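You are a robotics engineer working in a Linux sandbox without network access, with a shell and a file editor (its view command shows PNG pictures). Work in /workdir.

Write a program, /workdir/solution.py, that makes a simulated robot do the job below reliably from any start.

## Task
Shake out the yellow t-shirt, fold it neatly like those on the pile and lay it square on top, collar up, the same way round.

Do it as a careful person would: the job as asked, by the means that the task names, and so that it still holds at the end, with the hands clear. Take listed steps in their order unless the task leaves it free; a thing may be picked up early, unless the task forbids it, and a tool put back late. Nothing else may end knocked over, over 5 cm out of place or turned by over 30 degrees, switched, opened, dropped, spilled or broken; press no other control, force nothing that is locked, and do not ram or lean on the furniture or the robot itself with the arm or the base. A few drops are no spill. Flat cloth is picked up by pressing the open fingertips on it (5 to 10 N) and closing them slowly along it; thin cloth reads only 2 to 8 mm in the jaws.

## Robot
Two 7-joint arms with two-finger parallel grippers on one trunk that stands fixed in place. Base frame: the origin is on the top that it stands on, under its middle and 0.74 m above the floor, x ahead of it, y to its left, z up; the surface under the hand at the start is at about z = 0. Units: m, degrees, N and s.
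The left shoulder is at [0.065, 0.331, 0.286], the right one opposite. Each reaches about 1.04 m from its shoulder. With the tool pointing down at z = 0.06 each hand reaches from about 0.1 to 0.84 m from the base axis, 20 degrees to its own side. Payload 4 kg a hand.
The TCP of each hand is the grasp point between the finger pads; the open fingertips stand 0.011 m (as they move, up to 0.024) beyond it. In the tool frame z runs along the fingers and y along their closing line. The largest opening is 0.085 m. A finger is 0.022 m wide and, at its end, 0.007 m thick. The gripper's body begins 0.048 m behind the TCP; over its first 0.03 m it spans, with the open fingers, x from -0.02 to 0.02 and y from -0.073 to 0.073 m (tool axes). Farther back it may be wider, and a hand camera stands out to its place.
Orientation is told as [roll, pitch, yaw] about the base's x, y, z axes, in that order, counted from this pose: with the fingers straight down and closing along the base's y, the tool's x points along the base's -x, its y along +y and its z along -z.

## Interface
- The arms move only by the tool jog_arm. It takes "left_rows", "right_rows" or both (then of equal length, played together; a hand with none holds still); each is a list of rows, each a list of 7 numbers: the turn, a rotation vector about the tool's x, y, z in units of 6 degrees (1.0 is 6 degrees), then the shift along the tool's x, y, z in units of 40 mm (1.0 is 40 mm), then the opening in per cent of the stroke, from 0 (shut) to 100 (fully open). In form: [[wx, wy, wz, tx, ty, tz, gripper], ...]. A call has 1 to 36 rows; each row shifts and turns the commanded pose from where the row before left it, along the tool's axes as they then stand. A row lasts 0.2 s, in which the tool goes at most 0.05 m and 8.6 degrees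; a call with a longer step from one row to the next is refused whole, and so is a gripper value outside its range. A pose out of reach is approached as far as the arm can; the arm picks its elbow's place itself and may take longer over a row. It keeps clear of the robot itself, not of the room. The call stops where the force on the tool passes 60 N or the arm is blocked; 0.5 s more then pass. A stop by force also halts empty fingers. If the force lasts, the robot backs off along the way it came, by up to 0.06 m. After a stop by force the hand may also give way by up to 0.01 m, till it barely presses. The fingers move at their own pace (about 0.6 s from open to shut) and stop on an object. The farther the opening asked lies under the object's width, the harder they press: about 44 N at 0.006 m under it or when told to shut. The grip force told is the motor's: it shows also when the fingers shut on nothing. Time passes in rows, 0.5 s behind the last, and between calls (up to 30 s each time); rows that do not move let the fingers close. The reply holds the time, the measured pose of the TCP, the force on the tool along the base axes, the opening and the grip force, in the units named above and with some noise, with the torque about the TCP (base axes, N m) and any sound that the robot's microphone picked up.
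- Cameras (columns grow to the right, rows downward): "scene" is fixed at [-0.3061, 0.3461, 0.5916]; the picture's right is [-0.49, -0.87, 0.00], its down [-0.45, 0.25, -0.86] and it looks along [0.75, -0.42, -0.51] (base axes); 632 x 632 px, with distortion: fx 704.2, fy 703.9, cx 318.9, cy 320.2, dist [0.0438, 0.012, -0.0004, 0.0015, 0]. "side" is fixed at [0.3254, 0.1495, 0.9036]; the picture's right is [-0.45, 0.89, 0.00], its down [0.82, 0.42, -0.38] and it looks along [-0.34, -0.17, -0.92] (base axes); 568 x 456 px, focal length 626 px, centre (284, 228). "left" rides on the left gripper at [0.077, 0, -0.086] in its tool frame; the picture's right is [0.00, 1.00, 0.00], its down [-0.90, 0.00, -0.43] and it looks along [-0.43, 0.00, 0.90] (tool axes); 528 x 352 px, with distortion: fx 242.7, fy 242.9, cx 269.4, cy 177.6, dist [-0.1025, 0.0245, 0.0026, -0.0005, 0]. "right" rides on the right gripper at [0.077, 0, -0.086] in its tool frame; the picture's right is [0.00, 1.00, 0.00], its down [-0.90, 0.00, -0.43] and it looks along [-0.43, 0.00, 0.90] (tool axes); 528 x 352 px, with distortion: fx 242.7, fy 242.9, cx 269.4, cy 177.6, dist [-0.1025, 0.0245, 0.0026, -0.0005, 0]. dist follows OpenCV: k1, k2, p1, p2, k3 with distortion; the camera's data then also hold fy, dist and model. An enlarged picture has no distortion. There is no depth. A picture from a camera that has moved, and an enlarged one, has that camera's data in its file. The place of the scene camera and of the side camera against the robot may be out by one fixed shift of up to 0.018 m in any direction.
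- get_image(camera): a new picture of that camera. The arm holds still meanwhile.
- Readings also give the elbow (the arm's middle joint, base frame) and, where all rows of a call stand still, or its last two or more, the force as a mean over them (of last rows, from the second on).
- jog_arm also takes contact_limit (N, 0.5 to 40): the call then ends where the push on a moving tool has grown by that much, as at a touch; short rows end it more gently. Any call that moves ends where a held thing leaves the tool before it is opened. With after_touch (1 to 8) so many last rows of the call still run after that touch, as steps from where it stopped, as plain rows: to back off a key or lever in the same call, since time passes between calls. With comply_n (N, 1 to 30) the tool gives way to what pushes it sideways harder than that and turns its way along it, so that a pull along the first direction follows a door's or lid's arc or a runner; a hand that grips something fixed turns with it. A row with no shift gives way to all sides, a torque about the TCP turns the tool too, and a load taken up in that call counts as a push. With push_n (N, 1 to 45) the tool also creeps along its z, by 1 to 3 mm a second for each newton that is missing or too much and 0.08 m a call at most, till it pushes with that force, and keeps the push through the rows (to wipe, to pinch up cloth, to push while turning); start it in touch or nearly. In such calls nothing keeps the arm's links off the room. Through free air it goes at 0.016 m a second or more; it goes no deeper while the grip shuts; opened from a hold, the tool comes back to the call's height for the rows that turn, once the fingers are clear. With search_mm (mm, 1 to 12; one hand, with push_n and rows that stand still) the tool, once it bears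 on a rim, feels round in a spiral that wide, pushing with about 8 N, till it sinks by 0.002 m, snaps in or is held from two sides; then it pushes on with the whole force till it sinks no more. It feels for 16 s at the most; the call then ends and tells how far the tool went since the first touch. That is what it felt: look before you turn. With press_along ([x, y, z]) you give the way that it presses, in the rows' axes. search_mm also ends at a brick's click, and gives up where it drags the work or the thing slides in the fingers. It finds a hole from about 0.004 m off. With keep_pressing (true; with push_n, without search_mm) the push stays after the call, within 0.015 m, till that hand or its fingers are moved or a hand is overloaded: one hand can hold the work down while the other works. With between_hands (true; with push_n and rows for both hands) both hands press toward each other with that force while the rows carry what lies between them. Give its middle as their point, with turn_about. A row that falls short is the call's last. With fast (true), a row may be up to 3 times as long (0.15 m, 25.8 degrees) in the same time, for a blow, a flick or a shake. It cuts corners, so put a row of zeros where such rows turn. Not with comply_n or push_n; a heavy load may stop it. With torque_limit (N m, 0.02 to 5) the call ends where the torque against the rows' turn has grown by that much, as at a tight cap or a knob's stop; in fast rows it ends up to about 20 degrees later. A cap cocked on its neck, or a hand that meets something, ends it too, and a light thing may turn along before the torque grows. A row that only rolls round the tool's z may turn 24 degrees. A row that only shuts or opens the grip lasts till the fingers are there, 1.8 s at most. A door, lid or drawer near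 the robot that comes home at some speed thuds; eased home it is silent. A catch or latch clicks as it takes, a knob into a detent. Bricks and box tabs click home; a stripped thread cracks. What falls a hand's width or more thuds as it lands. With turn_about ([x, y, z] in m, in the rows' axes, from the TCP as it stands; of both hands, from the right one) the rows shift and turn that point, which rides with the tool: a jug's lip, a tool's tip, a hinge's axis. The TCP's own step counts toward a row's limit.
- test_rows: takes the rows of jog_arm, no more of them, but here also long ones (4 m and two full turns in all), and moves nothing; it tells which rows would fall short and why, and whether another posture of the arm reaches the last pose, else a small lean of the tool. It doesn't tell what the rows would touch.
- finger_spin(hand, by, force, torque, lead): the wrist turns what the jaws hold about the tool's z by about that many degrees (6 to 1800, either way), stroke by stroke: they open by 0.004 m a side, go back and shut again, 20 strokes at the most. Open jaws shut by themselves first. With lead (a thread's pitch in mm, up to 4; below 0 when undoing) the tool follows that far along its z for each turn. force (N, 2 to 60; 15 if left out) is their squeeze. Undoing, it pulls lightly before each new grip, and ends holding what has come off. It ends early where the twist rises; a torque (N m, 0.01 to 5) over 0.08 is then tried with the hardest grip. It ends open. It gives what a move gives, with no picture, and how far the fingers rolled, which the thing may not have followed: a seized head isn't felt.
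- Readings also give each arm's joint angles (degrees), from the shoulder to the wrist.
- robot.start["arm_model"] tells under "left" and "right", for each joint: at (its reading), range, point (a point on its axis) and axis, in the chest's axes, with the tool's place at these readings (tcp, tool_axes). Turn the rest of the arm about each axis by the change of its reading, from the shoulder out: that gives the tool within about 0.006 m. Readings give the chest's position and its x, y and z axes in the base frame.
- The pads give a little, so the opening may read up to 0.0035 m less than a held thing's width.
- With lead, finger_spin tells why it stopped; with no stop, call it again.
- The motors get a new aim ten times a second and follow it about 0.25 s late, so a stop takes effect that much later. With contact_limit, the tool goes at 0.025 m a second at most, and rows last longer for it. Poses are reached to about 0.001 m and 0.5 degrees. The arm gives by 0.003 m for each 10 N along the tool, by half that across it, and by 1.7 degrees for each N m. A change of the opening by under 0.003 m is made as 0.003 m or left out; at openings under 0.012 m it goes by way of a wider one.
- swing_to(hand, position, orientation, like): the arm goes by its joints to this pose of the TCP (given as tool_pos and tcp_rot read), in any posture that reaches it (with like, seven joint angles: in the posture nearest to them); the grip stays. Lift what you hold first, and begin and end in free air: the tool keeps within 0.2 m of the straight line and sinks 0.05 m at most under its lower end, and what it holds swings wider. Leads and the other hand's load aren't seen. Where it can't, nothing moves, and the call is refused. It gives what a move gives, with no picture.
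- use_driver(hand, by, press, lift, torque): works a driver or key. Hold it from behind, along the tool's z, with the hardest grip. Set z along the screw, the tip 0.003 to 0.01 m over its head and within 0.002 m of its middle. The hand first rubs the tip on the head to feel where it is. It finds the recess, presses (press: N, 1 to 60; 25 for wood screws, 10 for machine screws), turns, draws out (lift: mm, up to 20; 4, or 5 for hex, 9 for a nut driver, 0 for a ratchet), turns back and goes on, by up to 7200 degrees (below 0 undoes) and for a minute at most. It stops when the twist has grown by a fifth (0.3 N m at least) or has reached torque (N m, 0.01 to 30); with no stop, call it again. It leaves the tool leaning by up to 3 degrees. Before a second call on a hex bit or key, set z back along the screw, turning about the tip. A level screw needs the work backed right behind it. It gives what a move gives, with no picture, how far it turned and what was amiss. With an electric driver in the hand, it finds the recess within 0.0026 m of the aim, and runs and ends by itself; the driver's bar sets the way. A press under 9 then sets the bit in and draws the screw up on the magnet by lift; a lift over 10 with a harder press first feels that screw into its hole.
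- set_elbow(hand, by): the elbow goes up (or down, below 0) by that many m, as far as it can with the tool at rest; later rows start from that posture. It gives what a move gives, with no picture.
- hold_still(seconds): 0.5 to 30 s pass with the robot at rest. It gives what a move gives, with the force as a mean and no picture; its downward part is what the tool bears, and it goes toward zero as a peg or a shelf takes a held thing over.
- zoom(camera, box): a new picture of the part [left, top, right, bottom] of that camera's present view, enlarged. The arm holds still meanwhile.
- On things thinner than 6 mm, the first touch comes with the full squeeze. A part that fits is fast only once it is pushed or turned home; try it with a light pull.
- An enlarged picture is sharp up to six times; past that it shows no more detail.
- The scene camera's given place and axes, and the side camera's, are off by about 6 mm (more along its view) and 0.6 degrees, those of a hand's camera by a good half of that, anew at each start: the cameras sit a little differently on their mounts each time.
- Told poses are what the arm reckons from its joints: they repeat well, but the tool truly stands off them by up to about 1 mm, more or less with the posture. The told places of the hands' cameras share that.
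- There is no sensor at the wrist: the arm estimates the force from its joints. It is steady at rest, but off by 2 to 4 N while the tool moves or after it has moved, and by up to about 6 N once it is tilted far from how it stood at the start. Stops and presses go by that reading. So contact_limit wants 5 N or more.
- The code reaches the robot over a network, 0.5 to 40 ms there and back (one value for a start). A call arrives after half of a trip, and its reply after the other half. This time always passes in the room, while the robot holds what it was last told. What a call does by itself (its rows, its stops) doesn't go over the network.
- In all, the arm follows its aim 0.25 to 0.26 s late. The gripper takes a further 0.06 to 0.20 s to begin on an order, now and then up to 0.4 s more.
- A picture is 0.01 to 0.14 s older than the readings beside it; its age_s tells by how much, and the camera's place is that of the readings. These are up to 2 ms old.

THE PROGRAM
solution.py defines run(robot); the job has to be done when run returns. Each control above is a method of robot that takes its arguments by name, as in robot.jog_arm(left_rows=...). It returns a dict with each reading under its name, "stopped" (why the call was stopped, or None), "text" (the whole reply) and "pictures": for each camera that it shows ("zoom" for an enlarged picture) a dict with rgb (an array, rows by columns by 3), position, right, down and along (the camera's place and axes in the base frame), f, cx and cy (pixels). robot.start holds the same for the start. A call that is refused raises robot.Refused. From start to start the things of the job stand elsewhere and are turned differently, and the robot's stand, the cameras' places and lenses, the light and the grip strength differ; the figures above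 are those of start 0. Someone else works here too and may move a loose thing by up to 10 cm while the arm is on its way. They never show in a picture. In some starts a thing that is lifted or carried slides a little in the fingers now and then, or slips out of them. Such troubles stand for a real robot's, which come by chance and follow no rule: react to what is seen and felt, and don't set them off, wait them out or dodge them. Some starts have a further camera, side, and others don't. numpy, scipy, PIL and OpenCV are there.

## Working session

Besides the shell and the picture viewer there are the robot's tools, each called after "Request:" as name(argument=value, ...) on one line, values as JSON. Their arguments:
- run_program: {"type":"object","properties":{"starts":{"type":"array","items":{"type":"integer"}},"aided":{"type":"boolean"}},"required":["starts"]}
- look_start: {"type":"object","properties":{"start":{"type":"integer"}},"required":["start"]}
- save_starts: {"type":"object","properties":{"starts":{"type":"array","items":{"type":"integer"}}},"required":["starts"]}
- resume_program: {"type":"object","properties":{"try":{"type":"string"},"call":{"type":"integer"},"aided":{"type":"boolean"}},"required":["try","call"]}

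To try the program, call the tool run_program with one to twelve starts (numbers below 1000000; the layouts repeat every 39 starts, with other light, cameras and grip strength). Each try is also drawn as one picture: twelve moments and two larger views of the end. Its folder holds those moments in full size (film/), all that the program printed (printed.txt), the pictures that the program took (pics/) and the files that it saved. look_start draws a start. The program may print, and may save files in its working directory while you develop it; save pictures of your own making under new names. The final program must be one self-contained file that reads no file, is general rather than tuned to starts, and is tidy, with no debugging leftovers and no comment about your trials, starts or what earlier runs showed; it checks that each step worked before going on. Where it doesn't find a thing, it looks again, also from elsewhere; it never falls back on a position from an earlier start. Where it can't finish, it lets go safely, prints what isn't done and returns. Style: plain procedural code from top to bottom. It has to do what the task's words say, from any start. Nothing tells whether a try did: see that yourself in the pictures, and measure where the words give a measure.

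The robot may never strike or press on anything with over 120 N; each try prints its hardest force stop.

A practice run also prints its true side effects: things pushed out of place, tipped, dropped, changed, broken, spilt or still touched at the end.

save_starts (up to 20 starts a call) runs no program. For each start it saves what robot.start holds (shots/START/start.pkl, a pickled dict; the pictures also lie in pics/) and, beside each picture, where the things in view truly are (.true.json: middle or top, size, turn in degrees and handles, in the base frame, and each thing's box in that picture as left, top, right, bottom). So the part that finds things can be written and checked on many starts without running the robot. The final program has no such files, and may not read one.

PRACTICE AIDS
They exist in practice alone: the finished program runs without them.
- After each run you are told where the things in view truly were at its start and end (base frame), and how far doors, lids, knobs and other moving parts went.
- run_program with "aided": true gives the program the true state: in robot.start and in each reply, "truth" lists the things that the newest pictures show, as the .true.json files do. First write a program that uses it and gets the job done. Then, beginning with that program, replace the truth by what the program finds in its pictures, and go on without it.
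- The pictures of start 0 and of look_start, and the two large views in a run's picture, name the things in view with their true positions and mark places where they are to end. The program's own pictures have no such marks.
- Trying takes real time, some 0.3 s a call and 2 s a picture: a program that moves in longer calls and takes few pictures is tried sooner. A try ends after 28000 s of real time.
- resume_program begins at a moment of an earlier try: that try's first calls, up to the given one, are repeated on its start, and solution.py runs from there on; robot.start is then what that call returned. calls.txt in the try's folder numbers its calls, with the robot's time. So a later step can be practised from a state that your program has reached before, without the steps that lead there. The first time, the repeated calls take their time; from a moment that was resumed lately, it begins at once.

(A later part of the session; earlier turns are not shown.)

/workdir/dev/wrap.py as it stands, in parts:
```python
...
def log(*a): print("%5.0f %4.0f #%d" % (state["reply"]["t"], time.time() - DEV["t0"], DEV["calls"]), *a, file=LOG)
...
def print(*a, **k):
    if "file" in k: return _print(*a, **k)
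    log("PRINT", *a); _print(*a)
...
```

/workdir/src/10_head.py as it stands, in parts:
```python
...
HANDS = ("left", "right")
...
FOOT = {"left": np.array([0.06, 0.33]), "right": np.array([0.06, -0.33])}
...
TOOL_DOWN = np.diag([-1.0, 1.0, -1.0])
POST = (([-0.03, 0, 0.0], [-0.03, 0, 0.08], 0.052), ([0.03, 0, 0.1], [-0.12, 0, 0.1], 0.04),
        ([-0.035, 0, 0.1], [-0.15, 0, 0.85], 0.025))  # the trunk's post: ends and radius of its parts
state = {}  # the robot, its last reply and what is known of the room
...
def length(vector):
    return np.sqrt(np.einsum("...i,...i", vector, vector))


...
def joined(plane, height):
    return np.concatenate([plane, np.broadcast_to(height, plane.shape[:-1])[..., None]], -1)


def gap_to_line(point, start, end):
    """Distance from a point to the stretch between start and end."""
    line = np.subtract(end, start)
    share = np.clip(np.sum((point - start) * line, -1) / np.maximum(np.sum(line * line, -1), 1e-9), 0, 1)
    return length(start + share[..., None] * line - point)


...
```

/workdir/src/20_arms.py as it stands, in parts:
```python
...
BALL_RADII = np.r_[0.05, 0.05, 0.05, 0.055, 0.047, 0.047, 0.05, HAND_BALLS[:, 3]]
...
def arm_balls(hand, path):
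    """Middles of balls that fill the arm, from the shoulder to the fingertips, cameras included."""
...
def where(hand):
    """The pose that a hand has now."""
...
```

```bash
cd /workdir; sed -n '/VIEW 13/,/VIEW 15/p' runs/015_start47/log.txt | cut -c1-420
```

```text
  525 2578 #220 VIEW 13 fold_side 2 area 0.101 ([[0.42, 0.311], [0.5, 0.248], [0.213, 0.015], [0.259, -0.039]], [0.193, -0.096, 0.003], 0.58, 0.037)
  525 2578 #220 fit [[0.0, -1.0], [1.0, 0.104]] [  0.49    0.263 232.345] 0.043
  525 2578 #220 fit [[0.0, -0.104], [1.0, 0.104]] [  0.465   0.283 233.325] 0.010
  525 2578 #220 plan [0.05 0.01 0.   0.   0.   0.   0.   0.01 0.01]
  525 2584 #221 TEXT jog_arm right hand out of reach, approached as far as the arm can: row 15 (row 15: joint 4 at its end (1 is at the shoulder); short by 0.008 m and 1.0 degrees) | left joints allow a turn about the tool's z of: [220.0, -280.0] | right joints allow a turn about the tool's z of: [90.0, -250.0] l[0.3962, 0.3337, 0.1529] q[-28.1, 17.3, -25.1, 121.7, -0.2, 40.1, 35.2] r[0.5008, 0.2118, 0.1654] q[53.1, 
  531 2586 #222 swing left
  531 2586 #222 REFUSED swing_to it found no way there; nothing moved
  531 2586 #222 PRINT trying again: the right hand did not get to its place
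  531 2586 #222 let go l[  0.393   0.327   0.122 143.171] F[-0.5, -0.8, 2.1] w42.5/0 e0.01 r[   0.502    0.21     0.143 -210.211] F[0.3, -2.2, 1.2] w46.5/0 e0.02
  537 2591 #225 swing right
  543 2598 #227 swing left
  544 2600 #228 swing right
  544 2600 #229 VIEW 14 again 1 area 0.099 ([[0.42, 0.311], [0.5, 0.248], [0.213, 0.015], [0.259, -0.039]], [0.193, -0.096, 0.003], 0.58, 0.037)
  544 2600 #229 fit [[0.0, -0.104], [1.0, 0.104]] [  0.466   0.285 233.325] 0.012
  544 2600 #229 fit [[0.225, -0.104], [1.0, 0.104]] [  0.474   0.289 232.785] 0.085
  544 2600 #229 plan [0.06 0.01 0.   0.   0.   0.   0.   0.01 0.01]
  544 2608 #230 TEXT jog_arm right hand out of reach, approached as far as the arm can: row 12 (row 12: joint 4 at its end (1 is at the shoulder); short by 0.02 m and 1.0 degrees) | left joints allow a turn about the tool's z of: [220.0, -280.0] | right joints allow a turn about the tool's z of: [80.0, -260.0] l[0.3894, 0.332, 0.1447] q[2.9, 15.5, 12.7, 124.5, -17.1, 40.0, 58.9] r[0.5271, 0.2107, 0.1468] q[51.4, 75.8
  552 2608 #230 REFUSED swing_to it found no way there; nothing moved
  552 2619 #232 TEXT jog_arm right hand out of reach, approached as far as the arm can: row 3 (row 3: joint 4 at its end (1 is at the shoulder); short by 0.029 m and 1.0 degrees) | left joints allow a turn about the tool's z of: [200.0, -290.0] | right joints allow a turn about the tool's z of: [90.0, -260.0] l[0.3921, 0.3302, 0.0325] q[-6.8, 32.6, 0.8, 130.8, -30.3, 16.4, 73.3] r[0.524, 0.2249, 0.0612] q[52.3, 82.6,
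  555 2619 #232 PRINT trying again: the right hand did not get to its place
  555 2619 #232 let go l[  0.393   0.327   0.009 143.355] F[0.3, -0.2, -0.2] w44.5/0 e0.00 r[   0.525    0.223    0.037 -217.056] F[-0.4, -1.0, 1.6] w45.2/0 e0.02
  562 2637 #235 swing right
  569 2645 #237 swing right
  569 2646 #238 VIEW 15 again 1 area 0.099 ([[0.42, 0.311], [0.5, 0.248], [0.213, 0.015], [0.259, -0.039]], [0.193, -0.096, 0.003], 0.58, 0.037)
```

```bash
cd /workdir; for k in 2 30 4; do echo == $k; grep -E "VIEW|TRUTH" runs/013_start$k/log.txt | tail -7 | cut -c1-900; done; ls runs/013_start2 runs/013_start2/film; grep -E "VIEW 1[01] " runs/015_start56/log.txt | cut -c1-200; python3 - <<'E'
import pickle
d=pickle.load(open('/workdir/runs/015_start56/view11.pkl','rb'))
for k,v in d['truth'].items(): print(k,v)
E
```

```text
== 2
  230 1078 #89 VIEW 6 again 2 area 0.132 ([[0.152, -0.169], [0.184, 0.165], [0.507, 0.211], [0.453, -0.238]], [0.465, -0.075, 0.007], 0.75, 0.037)
  271 1232 #108 VIEW 7 lay_by_hem 4 area 0.165 ([[0.507, -0.17], [0.171, -0.155], [0.173, 0.194], [0.527, 0.19]], [0.349, 0.295, 0.002], 0.9, 0.026)
  293 1306 #118 VIEW 8 fold_side 2 area 0.131 ([[0.507, -0.171], [0.289, -0.171], [0.271, 0.156], [0.527, 0.188]], [0.348, 0.293, 0.002], 0.72, 0.038)
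  311 1384 #126 VIEW 9 fold_side 1 area 0.090 ([[0.36, -0.167], [0.291, -0.172], [0.246, 0.155], [0.339, 0.193]], [0.348, 0.293, 0.002], 0.52, 0.04)
  328 1465 #134 VIEW 10 fold_hem 1 area 0.043 ([[0.359, 0.291], [0.281, 0.299], [0.25, 0.162], [0.34, 0.19]], [0.347, 0.289, 0.002], 0.26, 0.043)
  362 1654 #150 VIEW 11 stack 1 area 0.046 ([[0.427, -0.338], [0.398, -0.43], [0.253, -0.456], [0.301, -0.362]], [0.392, -0.349, 0.076], 0.26, 0.106)
  362 1656 #151 TRUTH {'name': 'yellow t-shirt', 'centre': [0.293, -0.374, 0.077], 'corners': [[0.189, -0.469, 0.083], [0.414, -0.465, 0.068], [0.416, -0.271, 0.069], [0.198, -0.28, 0.079]], 'top_z': 0.106, 'own_corners': [[0.427, -0.338, 0.074], [0.398, -0.43, 0.1], [0.253, -0.456, 0.071], [0.301, -0.362, 0.067]], 'lies_open': 0.26, 'neck': [0.392, -0.349, 0.076]}
== 30
  228 1098 #82 VIEW 5 lay_by_tips 1 area 0.133 ([[0.583, 0.211], [0.599, -0.137], [0.314, -0.251], [0.225, 0.25]], [0.347, 0.017, 0.006], 0.72, 0.036)
  285 1266 #110 VIEW 6 lay_by_hem 3 area 0.174 ([[0.369, 0.321], [0.678, 0.151], [0.476, -0.18], [0.202, -0.024]], [0.293, -0.18, 0.002], 0.94, 0.02)
  308 1345 #120 VIEW 7 fold_side 2 area 0.137 ([[0.369, 0.321], [0.558, 0.218], [0.38, -0.134], [0.202, -0.024]], [0.294, -0.179, 0.002], 0.74, 0.029)
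  328 1420 #129 VIEW 8 fold_side 1 area 0.094 ([[0.486, 0.257], [0.558, 0.218], [0.403, -0.137], [0.29, -0.087]], [0.294, -0.179, 0.002], 0.54, 0.028)
  346 1509 #136 VIEW 9 fold_hem 1 area 0.048 ([[0.257, -0.151], [0.364, -0.194], [0.403, -0.134], [0.294, -0.086]], [0.297, -0.175, 0.002], 0.28, 0.035)
  376 1678 #151 VIEW 10 stack 1 area 0.046 ([[0.77, 0.192], [0.892, 0.161], [0.903, 0.087], [0.771, 0.097]], [0.827, 0.148, 0.073], 0.26, 0.105)
  376 1679 #152 TRUTH {'name': 'yellow t-shirt', 'centre': [0.832, 0.06, 0.075], 'corners': [[0.93, -0.033, 0.071], [0.907, 0.187, 0.042], [0.72, 0.18, 0.044], [0.734, -0.038, 0.085]], 'top_z': 0.105, 'own_corners': [[0.77, 0.192, 0.066], [0.892, 0.161, 0.085], [0.903, 0.087, 0.077], [0.771, 0.097, 0.074]], 'lies_open': 0.26, 'neck': [0.827, 0.148, 0.073]}
== 4
  208  983 #80 VIEW 5 lay_by_hem 3 area 0.174 ([[0.32, 0.423], [0.622, 0.248], [0.502, -0.127], [0.14, 0.078]], [0.223, -0.066, 0.002], 0.95, 0.026)
  222  996 #88 VIEW 6 again 2 area 0.173 ([[0.32, 0.423], [0.622, 0.248], [0.502, -0.127], [0.14, 0.078]], [0.223, -0.066, 0.002], 0.95, 0.026)
  239 1051 #97 VIEW 7 fold_side 2 area 0.130 ([[0.326, 0.424], [0.501, 0.315], [0.237, 0.034], [0.142, 0.079]], [0.224, -0.065, 0.002], 0.73, 0.026)
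  255 1108 #106 VIEW 8 fold_side 2 area 0.097 ([[0.416, 0.369], [0.5, 0.316], [0.246, 0.025], [0.246, 0.003]], [0.23, -0.067, 0.002], 0.55, 0.032)
  272 1187 #113 VIEW 9 fold_hem 1 area 0.047 ([[0.176, -0.037], [0.278, -0.087], [0.248, 0.026], [0.247, 0.004]], [0.235, -0.066, 0.002], 0.29, 0.042)
  320 1431 #141 VIEW 10 stack 1 area 0.051 ([[0.456, -0.199], [0.473, -0.313], [0.311, -0.299], [0.264, -0.164]], [0.339, -0.325, 0.117], 0.31, 0.131)
  320 1433 #142 TRUTH {'name': 'yellow t-shirt', 'centre': [0.312, -0.276, 0.075], 'corners': [[0.258, -0.382, 0.076], [0.473, -0.37, 0.063], [0.468, -0.158, 0.065], [0.194, -0.163, 0.038]], 'top_z': 0.131, 'own_corners': [[0.456, -0.199, 0.073], [0.473, -0.313, 0.077], [0.311, -0.299, 0.111], [0.264, -0.164, 0.045]], 'lies_open': 0.31, 'neck': [0.339, -0.325, 0.117]}
runs/013_start2:
calls.txt
film
film.png
log.txt
pics
printed.txt
solution.py
view01.pkl
view02.pkl
view03.pkl
view04.pkl
view05.pkl
view06.pkl
view07.pkl
view08.pkl
view09.pkl
view10.pkl
view11.pkl

runs/013_start2/film:
00_0s.png
01_26s.png
02_50s.png
03_71s.png
04_90s.png
05_134s.png
06_160s.png
07_200s.png
08_234s.png
09_281s.png
10_352s.png
11_362s.png
  449 2064 #173 VIEW 10 fold_side 2 area 0.098 ([[0.483, -0.224], [0.421, -0.317], [0.2, -0.013], [0.181, -0.096]], [0.116, 0.028, 0.002], 0.56, 0.043)
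  472 2195 #182 VIEW 11 fold_hem 1 area 0.052 ([[0.146, 0.048], [0.073, -0.032], [0.194, -0.01], [0.17, -0.092]], [0.112, 0.034, 0.002], 0.28, 0.045)
yellow t-shirt {'name': 'yellow t-shirt', 'centre': [0.195, -0.058, 0.012], 'corners': [[0.2, -0.207, 0.02], [0.343, -0.048, 0.02], [0.143, 0.085, 0.002], [0.041, -0.064, 0.042]], 'top_z': 0.045, 'own_corners': [[0.146, 0.048, 0.005], [0.073, -0.032, 0.024], [0.194, -0.01, 0.013], [0.17, -0.092, 0.011]], 'lies_open': 0.28, 'neck': [0.112, 0.034, 0.002]}
folded red t-shirt {'name': 'folded red t-shirt', 'centre': [0.545, -0.407, 0.052], 'size': [0.215, 0.244, 0.021], 'yaw': -46.0, 'tilt': 0, 'foot_top_z': [0.041, 0.062]}
folded cream t-shirt {'name': 'folded cream t-shirt', 'centre': [0.551, -0.401, 0.031], 'size': [0.215, 0.244, 0.021], 'yaw': -45.0, 'tilt': 0, 'foot_top_z': [0.019, 0.043]}
folded green t-shirt {'name': 'folded green t-shirt', 'centre': [0.542, -0.401, 0.01], 'size': [0.215, 0.244, 0.021], 'yaw': -46.0, 'tilt': 0, 'foot_top_z': [-0.002, 0.022]}
```

```bash
cd /workdir; ls runs/013_start2/pics | tail -5; ls runs/013_start30/pics | tail -5; python3 - <<'E'
import cv2, glob, numpy as np
ims=[]
for k in (2,30):
    a=cv2.imread(f'/workdir/runs/013_start{k}/film.png'); print(a.shape)
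    ims.append(a[-520:])
w=max(i.shape[1] for i in ims)
cv2.imwrite('/workdir/v/a.png', np.vstack([np.pad(i,((0,0),(0,w-i.shape[1]),(0,0))) for i in ims]))
E
```

```text
181_right.png
184_right.json
184_right.png
185_scene.json
185_scene.png
182_right.png
185_left.json
185_left.png
186_scene.json
186_scene.png
(1000, 1280, 3)
(1000, 1280, 3)
```

View /workdir/v/a.png

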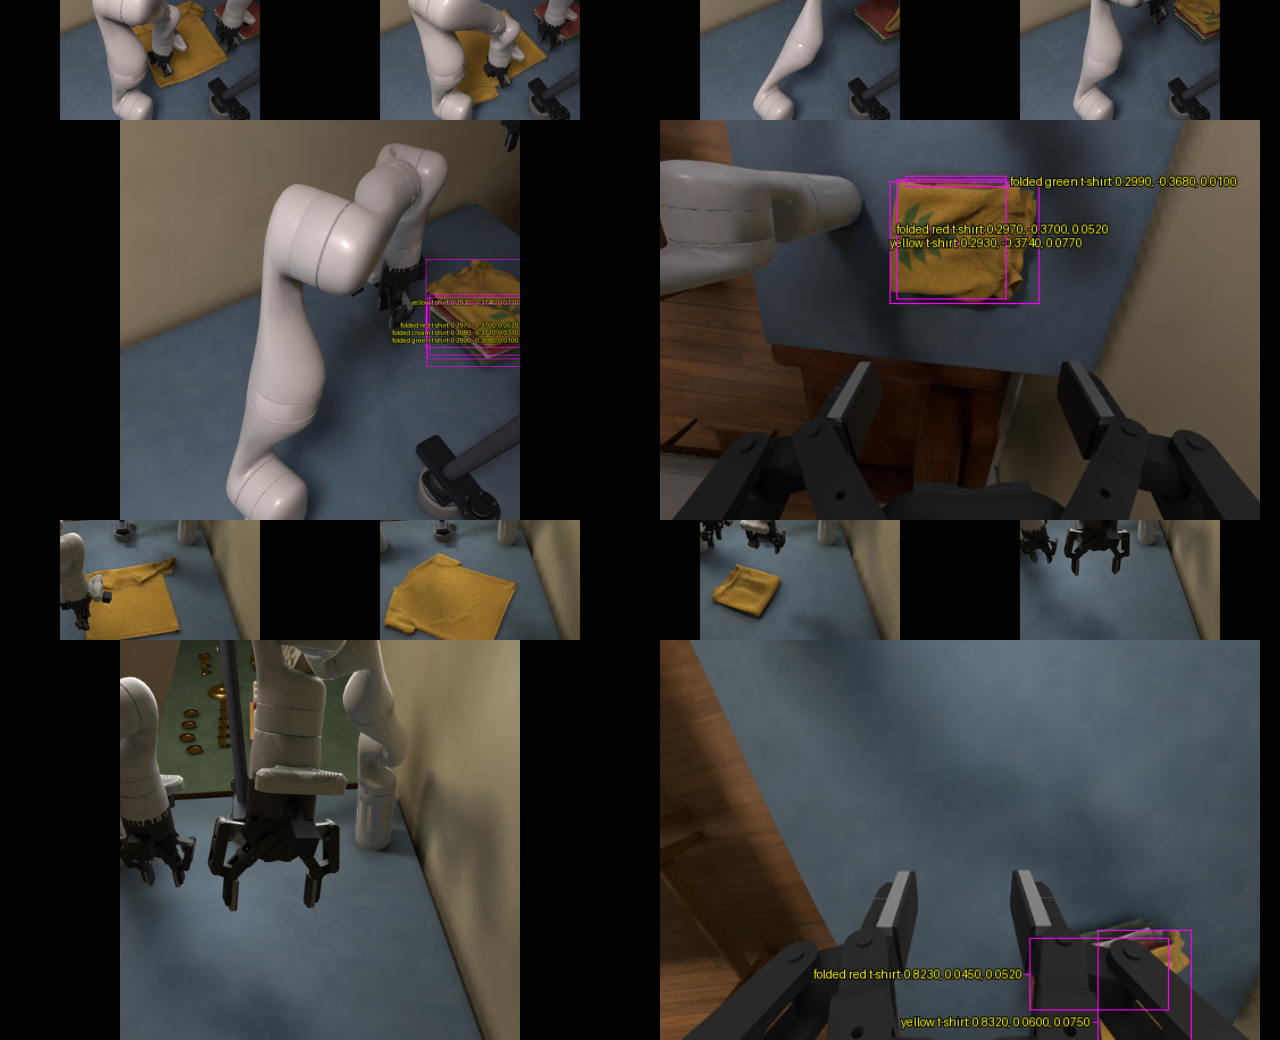

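```bash
cd /workdir; cat dev/load.py; cat dev/kin.py | head -60; cat dev/t5.py; grep -h -E "TEXT" runs/01[345]_start*/log.txt | grep -o -E "(left|right) hand out of reach[^|]*" | sed -E 's/.*row [0-9]+: ([^;]*);.*/\1/' | sort | uniq -c
```

```text
import glob,pickle,time,json,sys
sys.path.insert(0,'/workdir/dev'); import kin
for _f in sorted(glob.glob('/workdir/src/*.py')): exec(compile(open(_f).read(),_f,'exec'))
np.set_printoptions(precision=3,suppress=True,linewidth=200)
def survey_pics(s):
    d=pickle.load(open(f'/workdir/shots/{s}/start.pkl','rb')); state.update(model=d['arm_model'],reply=dict(d),opening={'left':100,'right':100})
    pics=[with_open_view(d['pictures'][h],h) for h in HANDS]
    shots=pickle.load(open(f'/workdir/runs/007_start{s}/shots.pkl','rb'))
    for i,(h,r) in enumerate(shots):
        sg=1 if d[h+'_joint angles'][6]>0 else -1; j7=(120*sg,0,-120*sg)[i%3]
        q2,q4,q6,_=posture(0.277,0.426,0.)
        state['reply'][h+'_joint angles']=[40.6,q2,0,q4,0,q6,j7]
        pics.append(with_open_view(r['pictures'][h],h))
    return pics
def upright(im): return np.ascontiguousarray(im.transpose(1,0,2)[::-1,::-1])
import numpy as np, pickle
from scipy.spatial.transform import Rotation as Rot
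R0=np.diag([-1.,1.,-1.])
def rodr(a,t):
    K=np.array([[0,-a[2],a[1]],[a[2],0,-a[0]],[-a[1],a[0],0]])
    return np.eye(3)+np.sin(t)*K+(1-np.cos(t))*K@K
def fk(m,q):
    R=np.eye(3); t=np.array([0,0,0.2858]); pts=[];axs=[]
    for i in range(7):
        p=np.array(m['point'][i]); a=np.array(m['axis'][i]); a=a/np.linalg.norm(a)
        pts.append(R@p+t); axs.append(R@a)
        Q=rodr(a,np.radians(q[i]-m['at'][i]))
        t=t+R@(p-Q@p); R=R@Q
    return R@np.array(m['tcp'])+t, R@np.array(m['tool_axes']).T, np.array(pts), np.array(axs)
def ik(m,q,p,R,it=30):
    q=np.array(q,float); lo,hi=np.array(m['range']).T
    for _ in range(it):
        c,C,pts,axs=fk(m,q)
        e=np.r_[p-c,0.3*Rot.from_matrix(R@C.T).as_rotvec()]
        if np.linalg.norm(e)<5e-4: break
        J=np.vstack([np.cross(axs,c-pts).T,0.3*axs.T])
        free=np.ones(7,bool)
        for k in range(3):
            Jf=J*free
            dq=np.degrees(Jf.T@np.linalg.solve(Jf@Jf.T+1e-4*np.eye(6),e))
            dq*=min(1,15/max(np.abs(dq).max(),1e-9))
            hit=((q+dq>hi)&(q>=hi-1e-6))|((q+dq<lo)&(q<=lo+1e-6))
            if not hit.any(): break
            free&=~hit
        q=np.clip(q+dq,lo,hi)
    return q,np.linalg.norm(e)
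if __name__=='__main__':
    d=pickle.load(open('shots/2/start.pkl','rb')); M=d['arm_model']
    np.set_printoptions(precision=3,suppress=True)
    for h in M:
        print(h); r=fk(M[h],np.zeros(7)); print(r[0],r[1],r[2],r[3],sep='\n')
    for h,q in [('left',[17.8, 21.7, -39.4, 44.4, 15.5, 117.4, 132.2]),('right',[-86.8, 86.2, -96.4, 112.9, -3.8, 63.7, 175.3])]:
        print(fk(M[h],q)[:2])
exec(open('/workdir/dev/t3.py').read().split("if __name__")[0])
LAY.update({22:(0.297,-0.42,0),8:(0.297,-0.32,0),24:(0.347,-0.42,0),9:(-0.16,-0.5,-45),23:(0.97,0.047,90),30:(0.87,0.047,90)})
SHAPE=np.array([[0,.17],[.27,.17],[.28,.22],[.365,.265],[.43,.16],[.475,.05],[.475,-.05],[.43,-.16],[.365,-.265],[.28,-.22],[.27,-.17],[0,-.17]])
state['holds']=[]; ims=[]; state['dice']=np.random.default_rng(0)
for s,P in LAY.items():
    if len(sys.argv)>1 and str(s) not in sys.argv[1:]: continue
    true_room(P); state['pile']['size']=np.array([0.232,0.208]); t=time.time(); frames,cost=flat_places(); t1=time.time()-t
    im,px=canvas()
    for side,col in ((-1,(255,255,0)),):
        grips=[(np.array([0.35,0.15]),0.),(np.array([0.35,-0.15]),0.)]
        ways=[laying(frames,*grips[::o],side*o,0.3,LENGTH-BITE) for o in (1,-1)]
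        n,paths=easiest(ways,cost); f=frames[n]; out=[pose_costs(paths).max()]
        half=0.1065
        for (a,b),lay in [(side_fold([[0.022, sd * HALF_WIDTH], SLEEVE_END * [1, sd]], sd),0.014) for sd in (1,-1)]+[(hem_fold(0,-half,half),0.022)]:
            out.append(pose_costs(easiest(share_out(folding(f[None],a,b,lay)))[1]).max())
        g=np.r_[placed(f,[[SHOULDERS-0.04,0]])[0],f[2]]
        pc=pose_costs(easiest(sum(map(share_out,carrying(g[None],0.19,0.24)),[]))[1])
        print(s,f,'clutter %.2f'%clutter(placed(f,SHAPE)),'lay/folds',np.round(out,2),'carry',pc.round(2),'%.0f %.0f'%(t1,time.time()-t))
        cv2.polylines(im,[px(placed(f,SHAPE))],True,col,1)
    im=upright(im); cv2.putText(im,str(s),(5,25),0,0.8,(255,255,255),2); ims.append(cv2.resize(im,(320,320),interpolation=cv2.INTER_AREA))
while len(ims)%6: ims.append(ims[0]*0)
cv2.imwrite('v/t5_%s.png'%sys.argv[1],np.vstack([np.hstack(ims[i:i+6]) for i in range(0,len(ims),6)])[:,:,::-1])
     24 joint 1 at its end (1 is at the shoulder)
     19 joint 4 at its end (1 is at the shoulder)
      1 joint 6 at its end (1 is at the shoulder)
      3 the arm would meet the other arm
     23 the arm would meet the robot's body
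```

```bash
cd /workdir; cat dev/mock.py; grep -h -B3 "no room" runs/015_start*/log.txt | grep -E "plan" | cut -c1-200
```

```text
# kinematic mock with a crude renderer and scripted cloth: catches crashes and reach errors without the simulator
import sys,os,pickle,json,time,numpy as np,cv2
sys.path.insert(0,'/workdir/dev'); import kin
from scipy.spatial.transform import Rotation as Rot
PILES={3:(-0.16,-0.23,-45),9:(-0.16,-0.5,-45),27:(-0.28,-0.04,-90),23:(0.97,0.047,90),30:(0.87,0.047,90),28:(0.613,-0.335,45)}
SHAPE=np.array([[0,.17],[.27,.17],[.28,.22],[.365,.265],[.43,.16],[.468,.05],[.468,-.05],[.43,-.16],[.365,-.265],[.28,-.22],[.27,-.17],[0,-.17]])
class Robot:
    class Refused(Exception): pass
    def __init__(s,st,g):
        s.G=g; s.start=pickle.load(open(f'/workdir/shots/{st}/start.pkl','rb')); s.M=s.start['arm_model']; s.t=0; s.awake=0
        T={t['name']:t for c in ('left','right','scene') for t in json.load(open(f'/workdir/shots/{st}/pics/000_{c}.true.json'))['things']}
        r=T.get('folded red t-shirt'); s.P=np.array(PILES.get(st) or (*r['centre'][:2],r['yaw']+90),float)
        c=np.array(T['yellow t-shirt']['centre'][:2]); s.poly=c+0.1*g['unit'](np.arange(0,360,30)); s.own=np.tile(c,(4,1)); s.neck=c; s.z=0.02
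        s.q={h:np.array(s.start[h+'_joint angles']) for h in s.M}; s.g={h:0.085 for h in s.M}
        s.c={h:kin.fk(s.M[h],s.q[h])[:2] for h in s.M}; s.rays={}; s.cam={h:s.start['pictures'][h] for h in s.M}
        s.start=dict(s.rep(),arm_model=s.M,pictures={h:s.render(h) for h in s.M})
    def render(s,h):
        G=s.G; p=dict(s.cam[h]); c,R=s.c[h]; a=np.arctan2(.43,.9); C=np.array([[0,1,0],[-np.cos(a),0,-np.sin(a)],[-np.sin(a),0,np.cos(a)]])@R.T
        p.update(position=c+R@[0.077,0,-0.086],right=C[0],down=C[1],along=C[2])
        if h not in s.rays:
            uv=np.float32(np.indices((352,528))[::-1].reshape(2,-1).T); K=np.array([[p['f'],0,p['cx']],[0,p['fy'],p['cy']],[0,0,1]])
            s.rays[h]=np.c_[cv2.undistortPoints(uv[:,None],K,np.array(p['dist']))[:,0],np.ones(len(uv))]
        d=s.rays[h]@C; d[:,2]=np.minimum(d[:,2],-1e-3)
        hit=lambda z:p['position'][:2]+d[:,:2]*((z-p['position'][2])/d[:,2])[:,None]
        L=G['local'](s.P,hit(0)); im=np.tile(np.uint8([110,65,35]),(len(d),1)); im[L[:,0]>0.4]=(150,130,105)
        im[(L[:,0]<0.386)&(L[:,0]>-0.44)&(L[:,1]<0.99)&(L[:,1]>-0.31)]=(80,100,125)
        L=G['local'](s.P,hit(0.055)); m=(np.abs(L[:,0])<0.114)&(np.abs(L[:,1])<0.102); im[m]=(150,60,50); im[m&(np.abs(np.hypot(L[:,0]-0.105,L[:,1])-0.055)<0.003)]=(135,54,45)
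        M=cv2.fillPoly(np.zeros((1300,1300),np.uint8),[np.int32((s.poly+1.3)/0.002)],1); k=np.clip((hit(s.z)+1.3)/0.002,0,1299).astype(int); im[M[k[:,1],k[:,0]]>0]=(190,135,35)
        p['rgb']=im.reshape(352,528,3); return p
    def truth(s): return [dict(name='yellow t-shirt',own_corners=np.c_[s.own,np.zeros(4)].round(3).tolist(),neck=[*s.neck.round(3),0],lies_open=0,top_z=0)]
    def rep(s):
        r={'t':round(s.t,1),'text':'','stopped':None,'chest position':[0,0,0.2858],'truth':s.truth()}
        for h in s.M:
            p,R,pts,_=kin.fk(s.M[h],s.q[h]); r[h+'_tool_pos']=p.tolist(); r[h+'_tcp_rot']=Rot.from_matrix(R@kin.R0).as_euler('xyz',degrees=True).tolist()
            r[h+'_joint angles']=s.q[h].tolist(); r[h+'_grip_width']=max(s.g[h],0.006); r[h+'_elbow']=pts[3].tolist(); r[h+'_wrist_force']=0; r[h+'_grip_force']=0
        return r
    def jog_arm(s,left_rows=None,right_rows=None,fast=False,**kw):
        R_={h:r for h,r in (('left',left_rows),('right',right_rows)) if r is not None}; n=len(next(iter(R_.values()))); assert 1<=n<=36 and all(len(r)==n for r in R_.values()); stop=None; said=set()
        if 'contact_limit' in kw: n=1; stop='touch'; R_={h:[[*((0.3 if len(R_)==2 else 1)*np.array(r[0][:6])),r[0][6]]] for h,r in R_.items()}
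        for i in range(n):
            for h,rows in R_.items():
                p,R=s.c[h]; w=np.array(rows[i]); k=3 if fast else 1
                assert np.linalg.norm(w[:3])*6<=8.6*k and np.linalg.norm(w[3:6])*0.04<=0.05*k and 0<=w[6]<=100,w
                p=p+R@w[3:6]*0.04; R=R@Rot.from_rotvec(w[:3]*6,degrees=True).as_matrix(); q=s.q[h].copy(); q[[2,4]]*=0.85
                s.q[h],e=kin.ik(s.M[h],q,p,R); s.g[h]=w[6]*0.00085; s.c[h]=(p,R)
                if e>0.004 and h not in said: print('MOCK short',s.t,h,p.round(2),s.q[h].round()); said.add(h)
            G=s.G; A={}
            for h in s.M:
                p,R,pts,_=kin.fk(s.M[h],s.q[h]); A[h]=np.vstack([np.linspace(pts[1],pts[3],5),np.linspace(pts[3],pts[5],4),np.linspace(pts[5],p-0.08*R[:,2],4),p+R@[0.07,0,-0.086],p+R@[0.06,0,-0.17]])
                wall=0.40-G['local'](s.P,A[h][3:,:2])[:,0].max()-0.045; post=G['gap_to_line'](A[h],np.array([-0.035,0,0.1]),np.array([-0.15,0,0.85])).min()-0.07
                if min(wall,post)<0.015 and 'w' not in said: print('MOCK wall/post',s.t,h,round(wall,3),round(post,3),p.round(2)); said.add('w')
            gap=np.linalg.norm(A['left'][:,None]-A['right'],axis=-1).min()-0.095
            if gap<0.005 and 'a' not in said: print('MOCK arms',s.t,round(gap,3),s.c['left'][0].round(2),s.c['right'][0].round(2),np.unravel_index(np.linalg.norm(A['left'][:,None]-A['right'],axis=-1).argmin(),(15,15)),s.q['left'].round(),s.q['right'].round()); said.add('a')
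        if 'push_n' in kw:
            for h in R_:
                p,R=s.c[h]; p=p-[0,0,0.009]; s.c[h]=(p,R); s.q[h]=kin.ik(s.M[h],s.q[h],p,R)[0]
        s.t+=0.5+0.2*n
        if min(s.g.values())==0: s.awake+=0.5+0.2*n
        return dict(s.rep(),stopped=stop)
    def swing_to(s,hand,position,orientation,like):
        R=Rot.from_euler('xyz',orientation,degrees=True).as_matrix()@kin.R0
        s.q[hand],e=kin.ik(s.M[hand],like,np.array(position),R); s.c[hand]=(np.array(position),R); s.t+=5
        if e>0.004 or np.abs(s.q[hand]-like).max()>15: 0 and print('MOCK swing',hand,position,e,s.q[hand].round(),np.round(like))
        return s.rep()
    def get_image(s,camera): return {'pictures':{camera:s.render(camera if camera in s.M else 'left')},'truth':s.truth()}
    def zoom(s,camera,box): p=s.render(camera); return {'pictures':{'zoom':p}}
    def hold_still(s,seconds): return s.rep()
    def set_elbow(s,hand,by): print('MOCK elbow',s.t,hand); return s.rep()
def script(g,R):
    placed,st=g['placed'],g['state']; rel=g['release']; S={'n':0,'hem':None,'front':False}
    def release(hands,onward,*a,**k):
        import inspect; names=[f.function for f in inspect.stack()]; P=np.array([g['where'](h)[:2] for h in hands]); fr=np.r_[P.mean(0),g['bearing'](-np.array(onward))]; R.z=0.004
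        if 'lay_in_line' in names:
            R.poly=placed(fr,[[-.02,0],[.2,.06],[.48,0],[.2,-.06]]); S['hem']=None
        elif 'lay_by_tips' in names:
            R.poly=placed(fr,[[-.01,.25],[.06,.17],[.32,.17],[.32,-.17],[.06,-.17],[-.01,-.25]]); S['hem']=(placed(fr,[[.32,-.17],[.32,.17]]),np.r_[placed(fr,[[.32,0]])[0],fr[2]+180])
        elif 'lay_by_hem' in names:
            S['f']=fr=np.r_[placed(fr,[[-0.03,0]])[0],fr[2]]; R.poly=placed(fr,np.clip(SHAPE,[-1,-.21],[1,.21])); S['hem']=(placed(fr,[[0,.17],[0,-.17]]),fr); S['n']=0
        elif 'fold_over' in names:
            L=g['local'](S['f'],R.poly); S['n']+=1; mid=g['local'](S['f'],P.mean(0)+np.array(onward)*-9)
            if S['n']<3: L[:,1]=np.minimum(L[:,1],.103) if mid[1]>0 else np.maximum(L[:,1],-.103)
            else: L[:,0]=np.maximum(L[:,0],.23)
            R.poly=placed(S['f'],L)
        else:
            R.poly=placed(fr,[[-.04,.1],[.19,.1],[.19,-.1],[-.04,-.1]]); R.z=0.075; S['front']=True; print('placed',len(hands),'hands',g['local'](R.P,R.poly).round(3).tolist())
        rel(hands,onward,*a,**k)
    ss=g['stroke_sleeve']
    def stroke(*a): ss(*a); R.poly=placed(S['f'],SHAPE)
    g['stroke_sleeve']=stroke
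    g['release']=release; g['find_hem']=lambda v,h:S['hem']; g['chest_print']=lambda v:placed(R.P,[[-0.06,0]])[0] if S['front'] else None
if __name__=='__main__':
  src=open('/workdir/solution.py').read()
  for st in map(int,sys.argv[1:]):
    os.makedirs(f'/tmp/mock_start{st}',exist_ok=True); os.chdir(f'/tmp/mock_start{st}'); t=time.time(); print('== start',st)
    g={}; exec(compile(src,'/workdir/solution.py','exec'),g); R=Robot(st,g); script(g,R); g['run'](R); print('sim time',round(R.t),'holding',round(R.awake),'real',round(time.time()-t))
  307 1937 #100 plan [1.   0.01 0.01 0.   0.01 0.01 0.01 0.   0.01 0.01 0.18]
  318 1950 #106 plan [0.97 0.01 0.01 0.   0.01 0.01 0.01 0.   0.01 0.01 0.18]
  436 2584 #157 plan [0.3  0.   0.   0.   0.   0.   0.   0.   0.01 0.01 0.19]
  448 2598 #163 plan [0.28 0.   0.   0.   0.   0.   0.   0.   0.01 0.01 0.19]
  420 2307 #168 plan [0.29 0.   0.   0.01 0.   0.   0.   0.01 0.01 0.01 0.01]
  460 2686 #159 plan [1.34 0.18 0.   0.   0.04 0.02 0.   0.   0.   0.   0.  ]
  658 3569 #246 plan [0.4  0.01 0.   0.01 0.   0.   0.   0.   0.   0.01 0.01]
  236 1401 #84 plan [0.29 0.22 0.01 0.   0.01 0.   0.   0.   0.   0.01 0.01]
  254 1426 #92 plan [0.29 0.22 0.01 0.   0.01 0.   0.   0.   0.   0.01 0.01]
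  267 1446 #98 plan [0.29 0.22 0.01 0.   0.01 0.   0.   0.   0.   0.   0.01]
  376 2088 #136 plan [0.1  0.21 0.01 0.   0.   0.   0.   0.   0.   0.01 0.14]
  469 2474 #177 plan [0.08 0.15 0.01 0.   0.   0.   0.   0.   0.   0.01 0.14]
  481 2547 #185 plan [0.07 0.13 0.01 0.   0.   0.   0.   0.   0.   0.01 0.14]
  492 2224 #198 plan [0.48 0.04 0.01 0.01 0.01 0.01 0.05 0.05 0.02 0.01 0.01 0.01 0.01]
  520 2257 #223 plan [0.34 0.02 0.01 0.01 0.01 0.01 0.05 0.05 0.02 0.01 0.01 0.01 0.01]
  530 2268 #231 plan [0.47 0.02 0.01 0.01 0.01 0.01 0.05 0.05 0.02 0.01 0.01 0.01 0.01]
  558 2300 #257 plan [0.44 0.02 0.01 0.01 0.01 0.01 0.05 0.05 0.03 0.01 0.01 0.01 0.01]
  567 2310 #265 plan [0.44 0.03 0.01 0.01 0.01 0.01 0.05 0.05 0.03 0.01 0.01 0.01 0.01]
  576 2319 #273 plan [0.47 0.02 0.01 0.01 0.01 0.01 0.05 0.05 0.03 0.01 0.01 0.01 0.01]
```

```bash
cd /workdir; cat > dev/c1.py <<'E'
exec(open('/workdir/dev/load.py').read())
import re
d=pickle.load(open('/workdir/shots/2/start.pkl','rb')); M=d['arm_model']
state.update(model=M,opening={'left':0,'right':0})
for f in sorted(glob.glob('runs/01[345]_start*/log.txt')):
    for l in open(f):
        if 'TEXT' not in l or 'would meet' not in l and 'joint 1' not in l and 'joint 6' not in l: continue
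        m=re.search(r'(left|right) hand out of reach.*?row \d+: ([^;]*); short by ([\d.]+)',l)
        qs=re.findall(r'q(\[[^\]]*\])',l)
        if len(qs)<2 or not m: continue
        rep={'chest position':[0,0,0.2858]}
        for h,q in zip(HANDS,qs):
            q=eval(q); p,R,pts,_=kin.fk(M[h],q); rep[h+'_tool_pos']=p; rep[h+'_tcp_rot']=Rotation.from_matrix(R@TOOL_DOWN).as_euler('xyz',degrees=True); rep[h+'_joint angles']=q
        state['reply']=rep; h=m[1]; pose=where(h); balls=arm_balls(h,pose)
        feet = tuple((joined(FOOT[arm], 0.0), joined(FOOT[arm], 0.33), 0.05 if arm == h else 0.07) for arm in HANDS)
        gaps = np.array([gap_to_line(balls[4:], s, e) - r - BALL_RADII[4:] for s, e, r in POST + feet])
        i=np.unravel_index(gaps.argmin(),gaps.shape)
        G=length(arm_balls('left',where('left'))[:,None]-arm_balls('right',where('right')))-BALL_RADII[:,None]-BALL_RADII
        print(f[5:17],l[:15],h[0],m[2][-14:],m[3],pose[:3].round(2),'gap %.3f'%gaps.min(),(int(i[0]),int(i[1])+4),'arms %.3f'%G.min(),[int(k) for k in np.unravel_index(G.argmin(),G.shape)],np.round(rep[h+'_joint angles']))
E
python3 dev/c1.py
```

```text
013_start10/   122  519 #44  r e robot's body 0.018 [ 0.03 -0.01  0.15] gap 0.001 (1, 14) arms 0.209 [1, 11] [ 80.  17. -14. 116.  -0.  51. -86.]
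013_start16/   223  846 #85  r  the shoulder) 0.006 [ 0.38 -0.06  0.45] gap 0.323 (2, 4) arms 0.202 [6, 13] [175. -29.  94.  61.  32. 111. -39.]
013_start16/   228  848 #87  r  the shoulder) 0.007 [ 0.38 -0.06  0.45] gap 0.324 (2, 4) arms 0.202 [6, 13] [176. -29.  94.  60.  33. 112. -39.]
013_start16/   233  856 #91  r  the shoulder) 0.005 [ 0.38 -0.06  0.45] gap 0.322 (2, 4) arms 0.210 [6, 13] [176. -28.  98.  61.  30. 110. -37.]
013_start16/   244  866 #97  r  the shoulder) 0.009 [ 0.38 -0.06  0.45] gap 0.324 (2, 4) arms 0.215 [6, 11] [175. -28.  97.  61.  31. 111. -39.]
013_start16/   254  877 #103 r  the shoulder) 0.007 [ 0.38 -0.06  0.45] gap 0.324 (2, 4) arms 0.212 [6, 11] [176. -30.  94.  61.  33. 111. -40.]
013_start16/   259  880 #105 r  the shoulder) 0.007 [ 0.38 -0.06  0.45] gap 0.324 (2, 4) arms 0.212 [6, 11] [176. -29.  94.  60.  33. 112. -40.]
013_start16/   264  886 #109 r  the shoulder) 0.006 [ 0.38 -0.06  0.45] gap 0.323 (2, 4) arms 0.211 [6, 11] [175. -29.  94.  61.  33. 111. -39.]
013_start16/   268  888 #111 r  the shoulder) 0.007 [ 0.38 -0.06  0.45] gap 0.324 (2, 4) arms 0.211 [6, 11] [176. -29.  94.  60.  33. 112. -39.]
013_start16/   273  897 #115 r  the shoulder) 0.007 [ 0.38 -0.06  0.45] gap 0.323 (2, 4) arms 0.210 [6, 11] [176. -30.  94.  61.  33. 111. -40.]
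013_start16/   278  899 #117 r  the shoulder) 0.007 [ 0.38 -0.06  0.45] gap 0.323 (2, 4) arms 0.211 [6, 11] [175. -29.  95.  61.  32. 111. -40.]
013_start16/   283  905 #121 r  the shoulder) 0.005 [ 0.38 -0.06  0.45] gap 0.322 (2, 4) arms 0.208 [6, 11] [176. -30.  94.  61.  33. 111. -39.]
013_start16/   287  907 #123 r  the shoulder) 0.007 [ 0.38 -0.06  0.45] gap 0.322 (2, 4) arms 0.209 [6, 11] [175. -28.  95.  61.  32. 111. -38.]
013_start16/   292  914 #127 r  the shoulder) 0.005 [ 0.38 -0.06  0.45] gap 0.322 (2, 4) arms 0.209 [6, 11] [176. -29.  95.  61.  32. 111. -39.]
013_start16/   297  916 #129 r  the shoulder) 0.005 [ 0.38 -0.06  0.46] gap 0.322 (2, 4) arms 0.209 [6, 11] [176. -29.  95.  60.  32. 112. -38.]
013_start16/   302  924 #133 r  the shoulder) 0.006 [ 0.38 -0.06  0.45] gap 0.323 (2, 4) arms 0.211 [6, 11] [176. -30.  94.  61.  33. 111. -40.]
013_start16/   306  926 #135 r  the shoulder) 0.007 [ 0.38 -0.06  0.45] gap 0.324 (2, 4) arms 0.213 [6, 11] [175. -29.  95.  60.  32. 111. -39.]
013_start16/   311  933 #139 r  the shoulder) 0.006 [ 0.38 -0.06  0.45] gap 0.321 (2, 4) arms 0.210 [6, 11] [176. -32.  88.  62.  37. 113. -42.]
013_start16/   321  943 #145 r  the shoulder) 0.007 [ 0.38 -0.06  0.45] gap 0.324 (2, 4) arms 0.214 [10, 13] [175. -30.  94.  61.  32. 111. -40.]
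013_start16/   326  946 #147 r  the shoulder) 0.007 [ 0.38 -0.06  0.45] gap 0.325 (2, 4) arms 0.215 [10, 13] [176. -29.  94.  60.  33. 112. -40.]
013_start16/   331  952 #151 r  the shoulder) 0.007 [ 0.38 -0.06  0.45] gap 0.324 (2, 4) arms 0.214 [10, 13] [175. -33.  87.  61.  38. 114. -44.]
013_start16/   342  962 #157 r  the shoulder) 0.007 [ 0.38 -0.06  0.45] gap 0.323 (2, 4) arms 0.214 [10, 13] [175. -32.  88.  61.  37. 113. -44.]
013_start16/   429 1081 #194 r  the shoulder) 0.009 [ 0.38 -0.06  0.45] gap 0.324 (2, 4) arms 0.206 [6, 13] [176. -32.  88.  61.  37. 114. -44.]
013_start16/   434 1083 #196 r  the shoulder) 0.005 [ 0.38 -0.06  0.45] gap 0.325 (2, 4) arms 0.208 [6, 13] [175. -31.  90.  60.  36. 114. -43.]
013_start16/   532 1364 #239 r  the shoulder) 0.03 [ 0.73 -0.15  0.6 ] gap 0.384 (4, 4) arms 0.450 [12, 2] [175. -38.  95.  26.  70.  90.  25.]
013_start17/   466 1902 #194 r  the shoulder) 0.007 [ 0.11 -0.37  0.49] gap 0.114 (4, 14) arms 0.054 [8, 4] [ -5. -39.   9.  88.   1. 117. -56.]
013_start17/   487 2004 #203 r e robot's body 0.043 [-0.13 -0.1   0.35] gap -0.010 (2, 8) arms 0.071 [10, 3] [ 82.  -1. -46.  96.  -0.  85. -30.]
013_start17/   493 2027 #206 r e robot's body 0.036 [-0.13 -0.1   0.36] gap -0.011 (2, 8) arms 0.067 [10, 3] [ 82.  -1. -45.  94.  -0.  87. -30.]
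013_start5/l   233  997 #84  l  the other arm 0.012 [ 0.44 -0.33  0.14] gap 0.239 (4, 11) arms -0.016 [6, 4] [ 58.  67. -13.  21.  13.  82. -97.]
013_start5/l   235 1000 #85  l  the other arm 0.032 [ 0.44 -0.33  0.14] gap 0.239 (4, 11) arms -0.020 [6, 4] [ 70.  73.  82.  22. -78.  93. -83.]
013_start8/l   167  621 #66  l  the other arm 0.003 [0.31 0.   0.02] gap 0.164 (1, 13) arms 0.026 [5, 4] [  42.   33.   -8.  131.    2.    0. -119.]
013_start8/l   450 1889 #173 r e robot's body 0.026 [ 0.01 -0.01  0.18] gap 0.018 (2, 14) arms 0.242 [0, 13] [ 62.   7. -11. 128. -35.  46. -23.]
013_start8/l   501 2139 #192 r e robot's body 0.043 [-0.   -0.02  0.19] gap 0.015 (2, 14) arms 0.255 [0, 13] [ 41.  10. -22. 132. -45.  52. -25.]
015_start41/   217 1088 #71  l e robot's body 0.018 [-0.01 -0.02  0.23] gap 0.011 (2, 14) arms 0.169 [6, 3] [ 69.   6.  -9. 118. -29.  57. -85.]
015_start41/   276 1487 #90  r e robot's body 0.014 [-0.02 -0.01  0.48] gap 0.024 (2, 13) arms 0.241 [3, 8] [  94.    3.  -11.   67.    1.  108. -106.]
015_start41/   285 1565 #94  r e robot's body 0.033 [-0.02  0.03  0.23] gap 0.005 (2, 14) arms 0.164 [2, 6] [ 60.  14. -17. 113. -33.  62. -59.]
015_start41/   354 2074 #117 r e robot's body 0.02 [-0.01 -0.01  0.48] gap 0.036 (2, 13) arms 0.212 [3, 8] [  79.    3.  -26.   67.    2.  108. -106.]
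015_start41/   365 2161 #122 r e robot's body 0.012 [-0.    0.01  0.21] gap 0.014 (2, 14) arms 0.160 [3, 6] [ 47.  11. -28. 119. -30.  55. -58.]
015_start41/   460 2768 #155 l e robot's body 0.009 [-0.01  0.03  0.48] gap 0.034 (2, 12) arms 0.212 [8, 3] [  77.    2.  -27.   69.    1.  108. -109.]
015_start41/   472 2874 #161 l e robot's body 0.018 [-0.01 -0.02  0.23] gap 0.011 (2, 14) arms 0.167 [6, 3] [ 75.   6.  -2. 117. -30.  57. -66.]
015_start41/   512 3173 #176 l e robot's body 0.006 [0.   0.02 0.48] gap 0.044 (2, 13) arms 0.231 [12, 2] [-19. -26. -69.  68. -29. 117. -86.]
015_start44/   456 2373 #185 r e robot's body 0.009 [ 0.12 -0.32  0.01] gap -0.000 (4, 14) arms 0.190 [8, 4] [ 57.  50.   5. 138.   7.  36.   5.]
015_start44/   460 2417 #187 r e robot's body 0.039 [ 0.12 -0.32  0.01] gap -0.001 (4, 14) arms 0.192 [8, 4] [ 57.  50.   5. 138.   7.  36.   5.]
015_start44/   464 2449 #189 r e robot's body 0.038 [ 0.12 -0.32  0.01] gap -0.002 (4, 14) arms 0.192 [8, 3] [ 57.  50.   5. 138.   7.  36.   5.]
015_start44/   467 2479 #191 r e robot's body 0.038 [ 0.12 -0.32  0.01] gap -0.002 (4, 14) arms 0.189 [8, 3] [ 57.  50.   5. 138.   7.  36.   5.]
015_start44/   470 2508 #193 r e robot's body 0.038 [ 0.12 -0.32  0.01] gap -0.002 (4, 14) arms 0.186 [8, 3] [ 57.  50.   5. 138.   7.  36.   5.]
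015_start44/   472 2517 #194 r e robot's body 0.041 [ 0.12 -0.32  0.01] gap -0.002 (4, 14) arms 0.186 [8, 3] [ 57.  50.   5. 138.   7.  36.   5.]
015_start56/    95  299 #33  r e robot's body 0.007 [-0.1  -0.12  0.34] gap -0.003 (2, 8) arms 0.111 [10, 3] [ 97.  -7. -24. 102.  -3.  84. -31.]
015_start56/   144  778 #53  r e robot's body 0.004 [-0.16 -0.07  0.31] gap 0.003 (2, 8) arms 0.182 [12, 2] [102.   6. -32.  95.   3.  80. -39.]
015_start56/   678 2985 #319 r e robot's body 0.004 [-0.16 -0.07  0.31] gap 0.003 (2, 8) arms 0.174 [12, 2] [115.   5. -17.  96.   1.  79. -37.]
015_start61/   379 2287 #125 r e robot's body 0.021 [-0.01  0.02  0.23] gap 0.010 (2, 14) arms 0.207 [1, 8] [ 63.   8. -10. 118. -34.  60. -27.]
```

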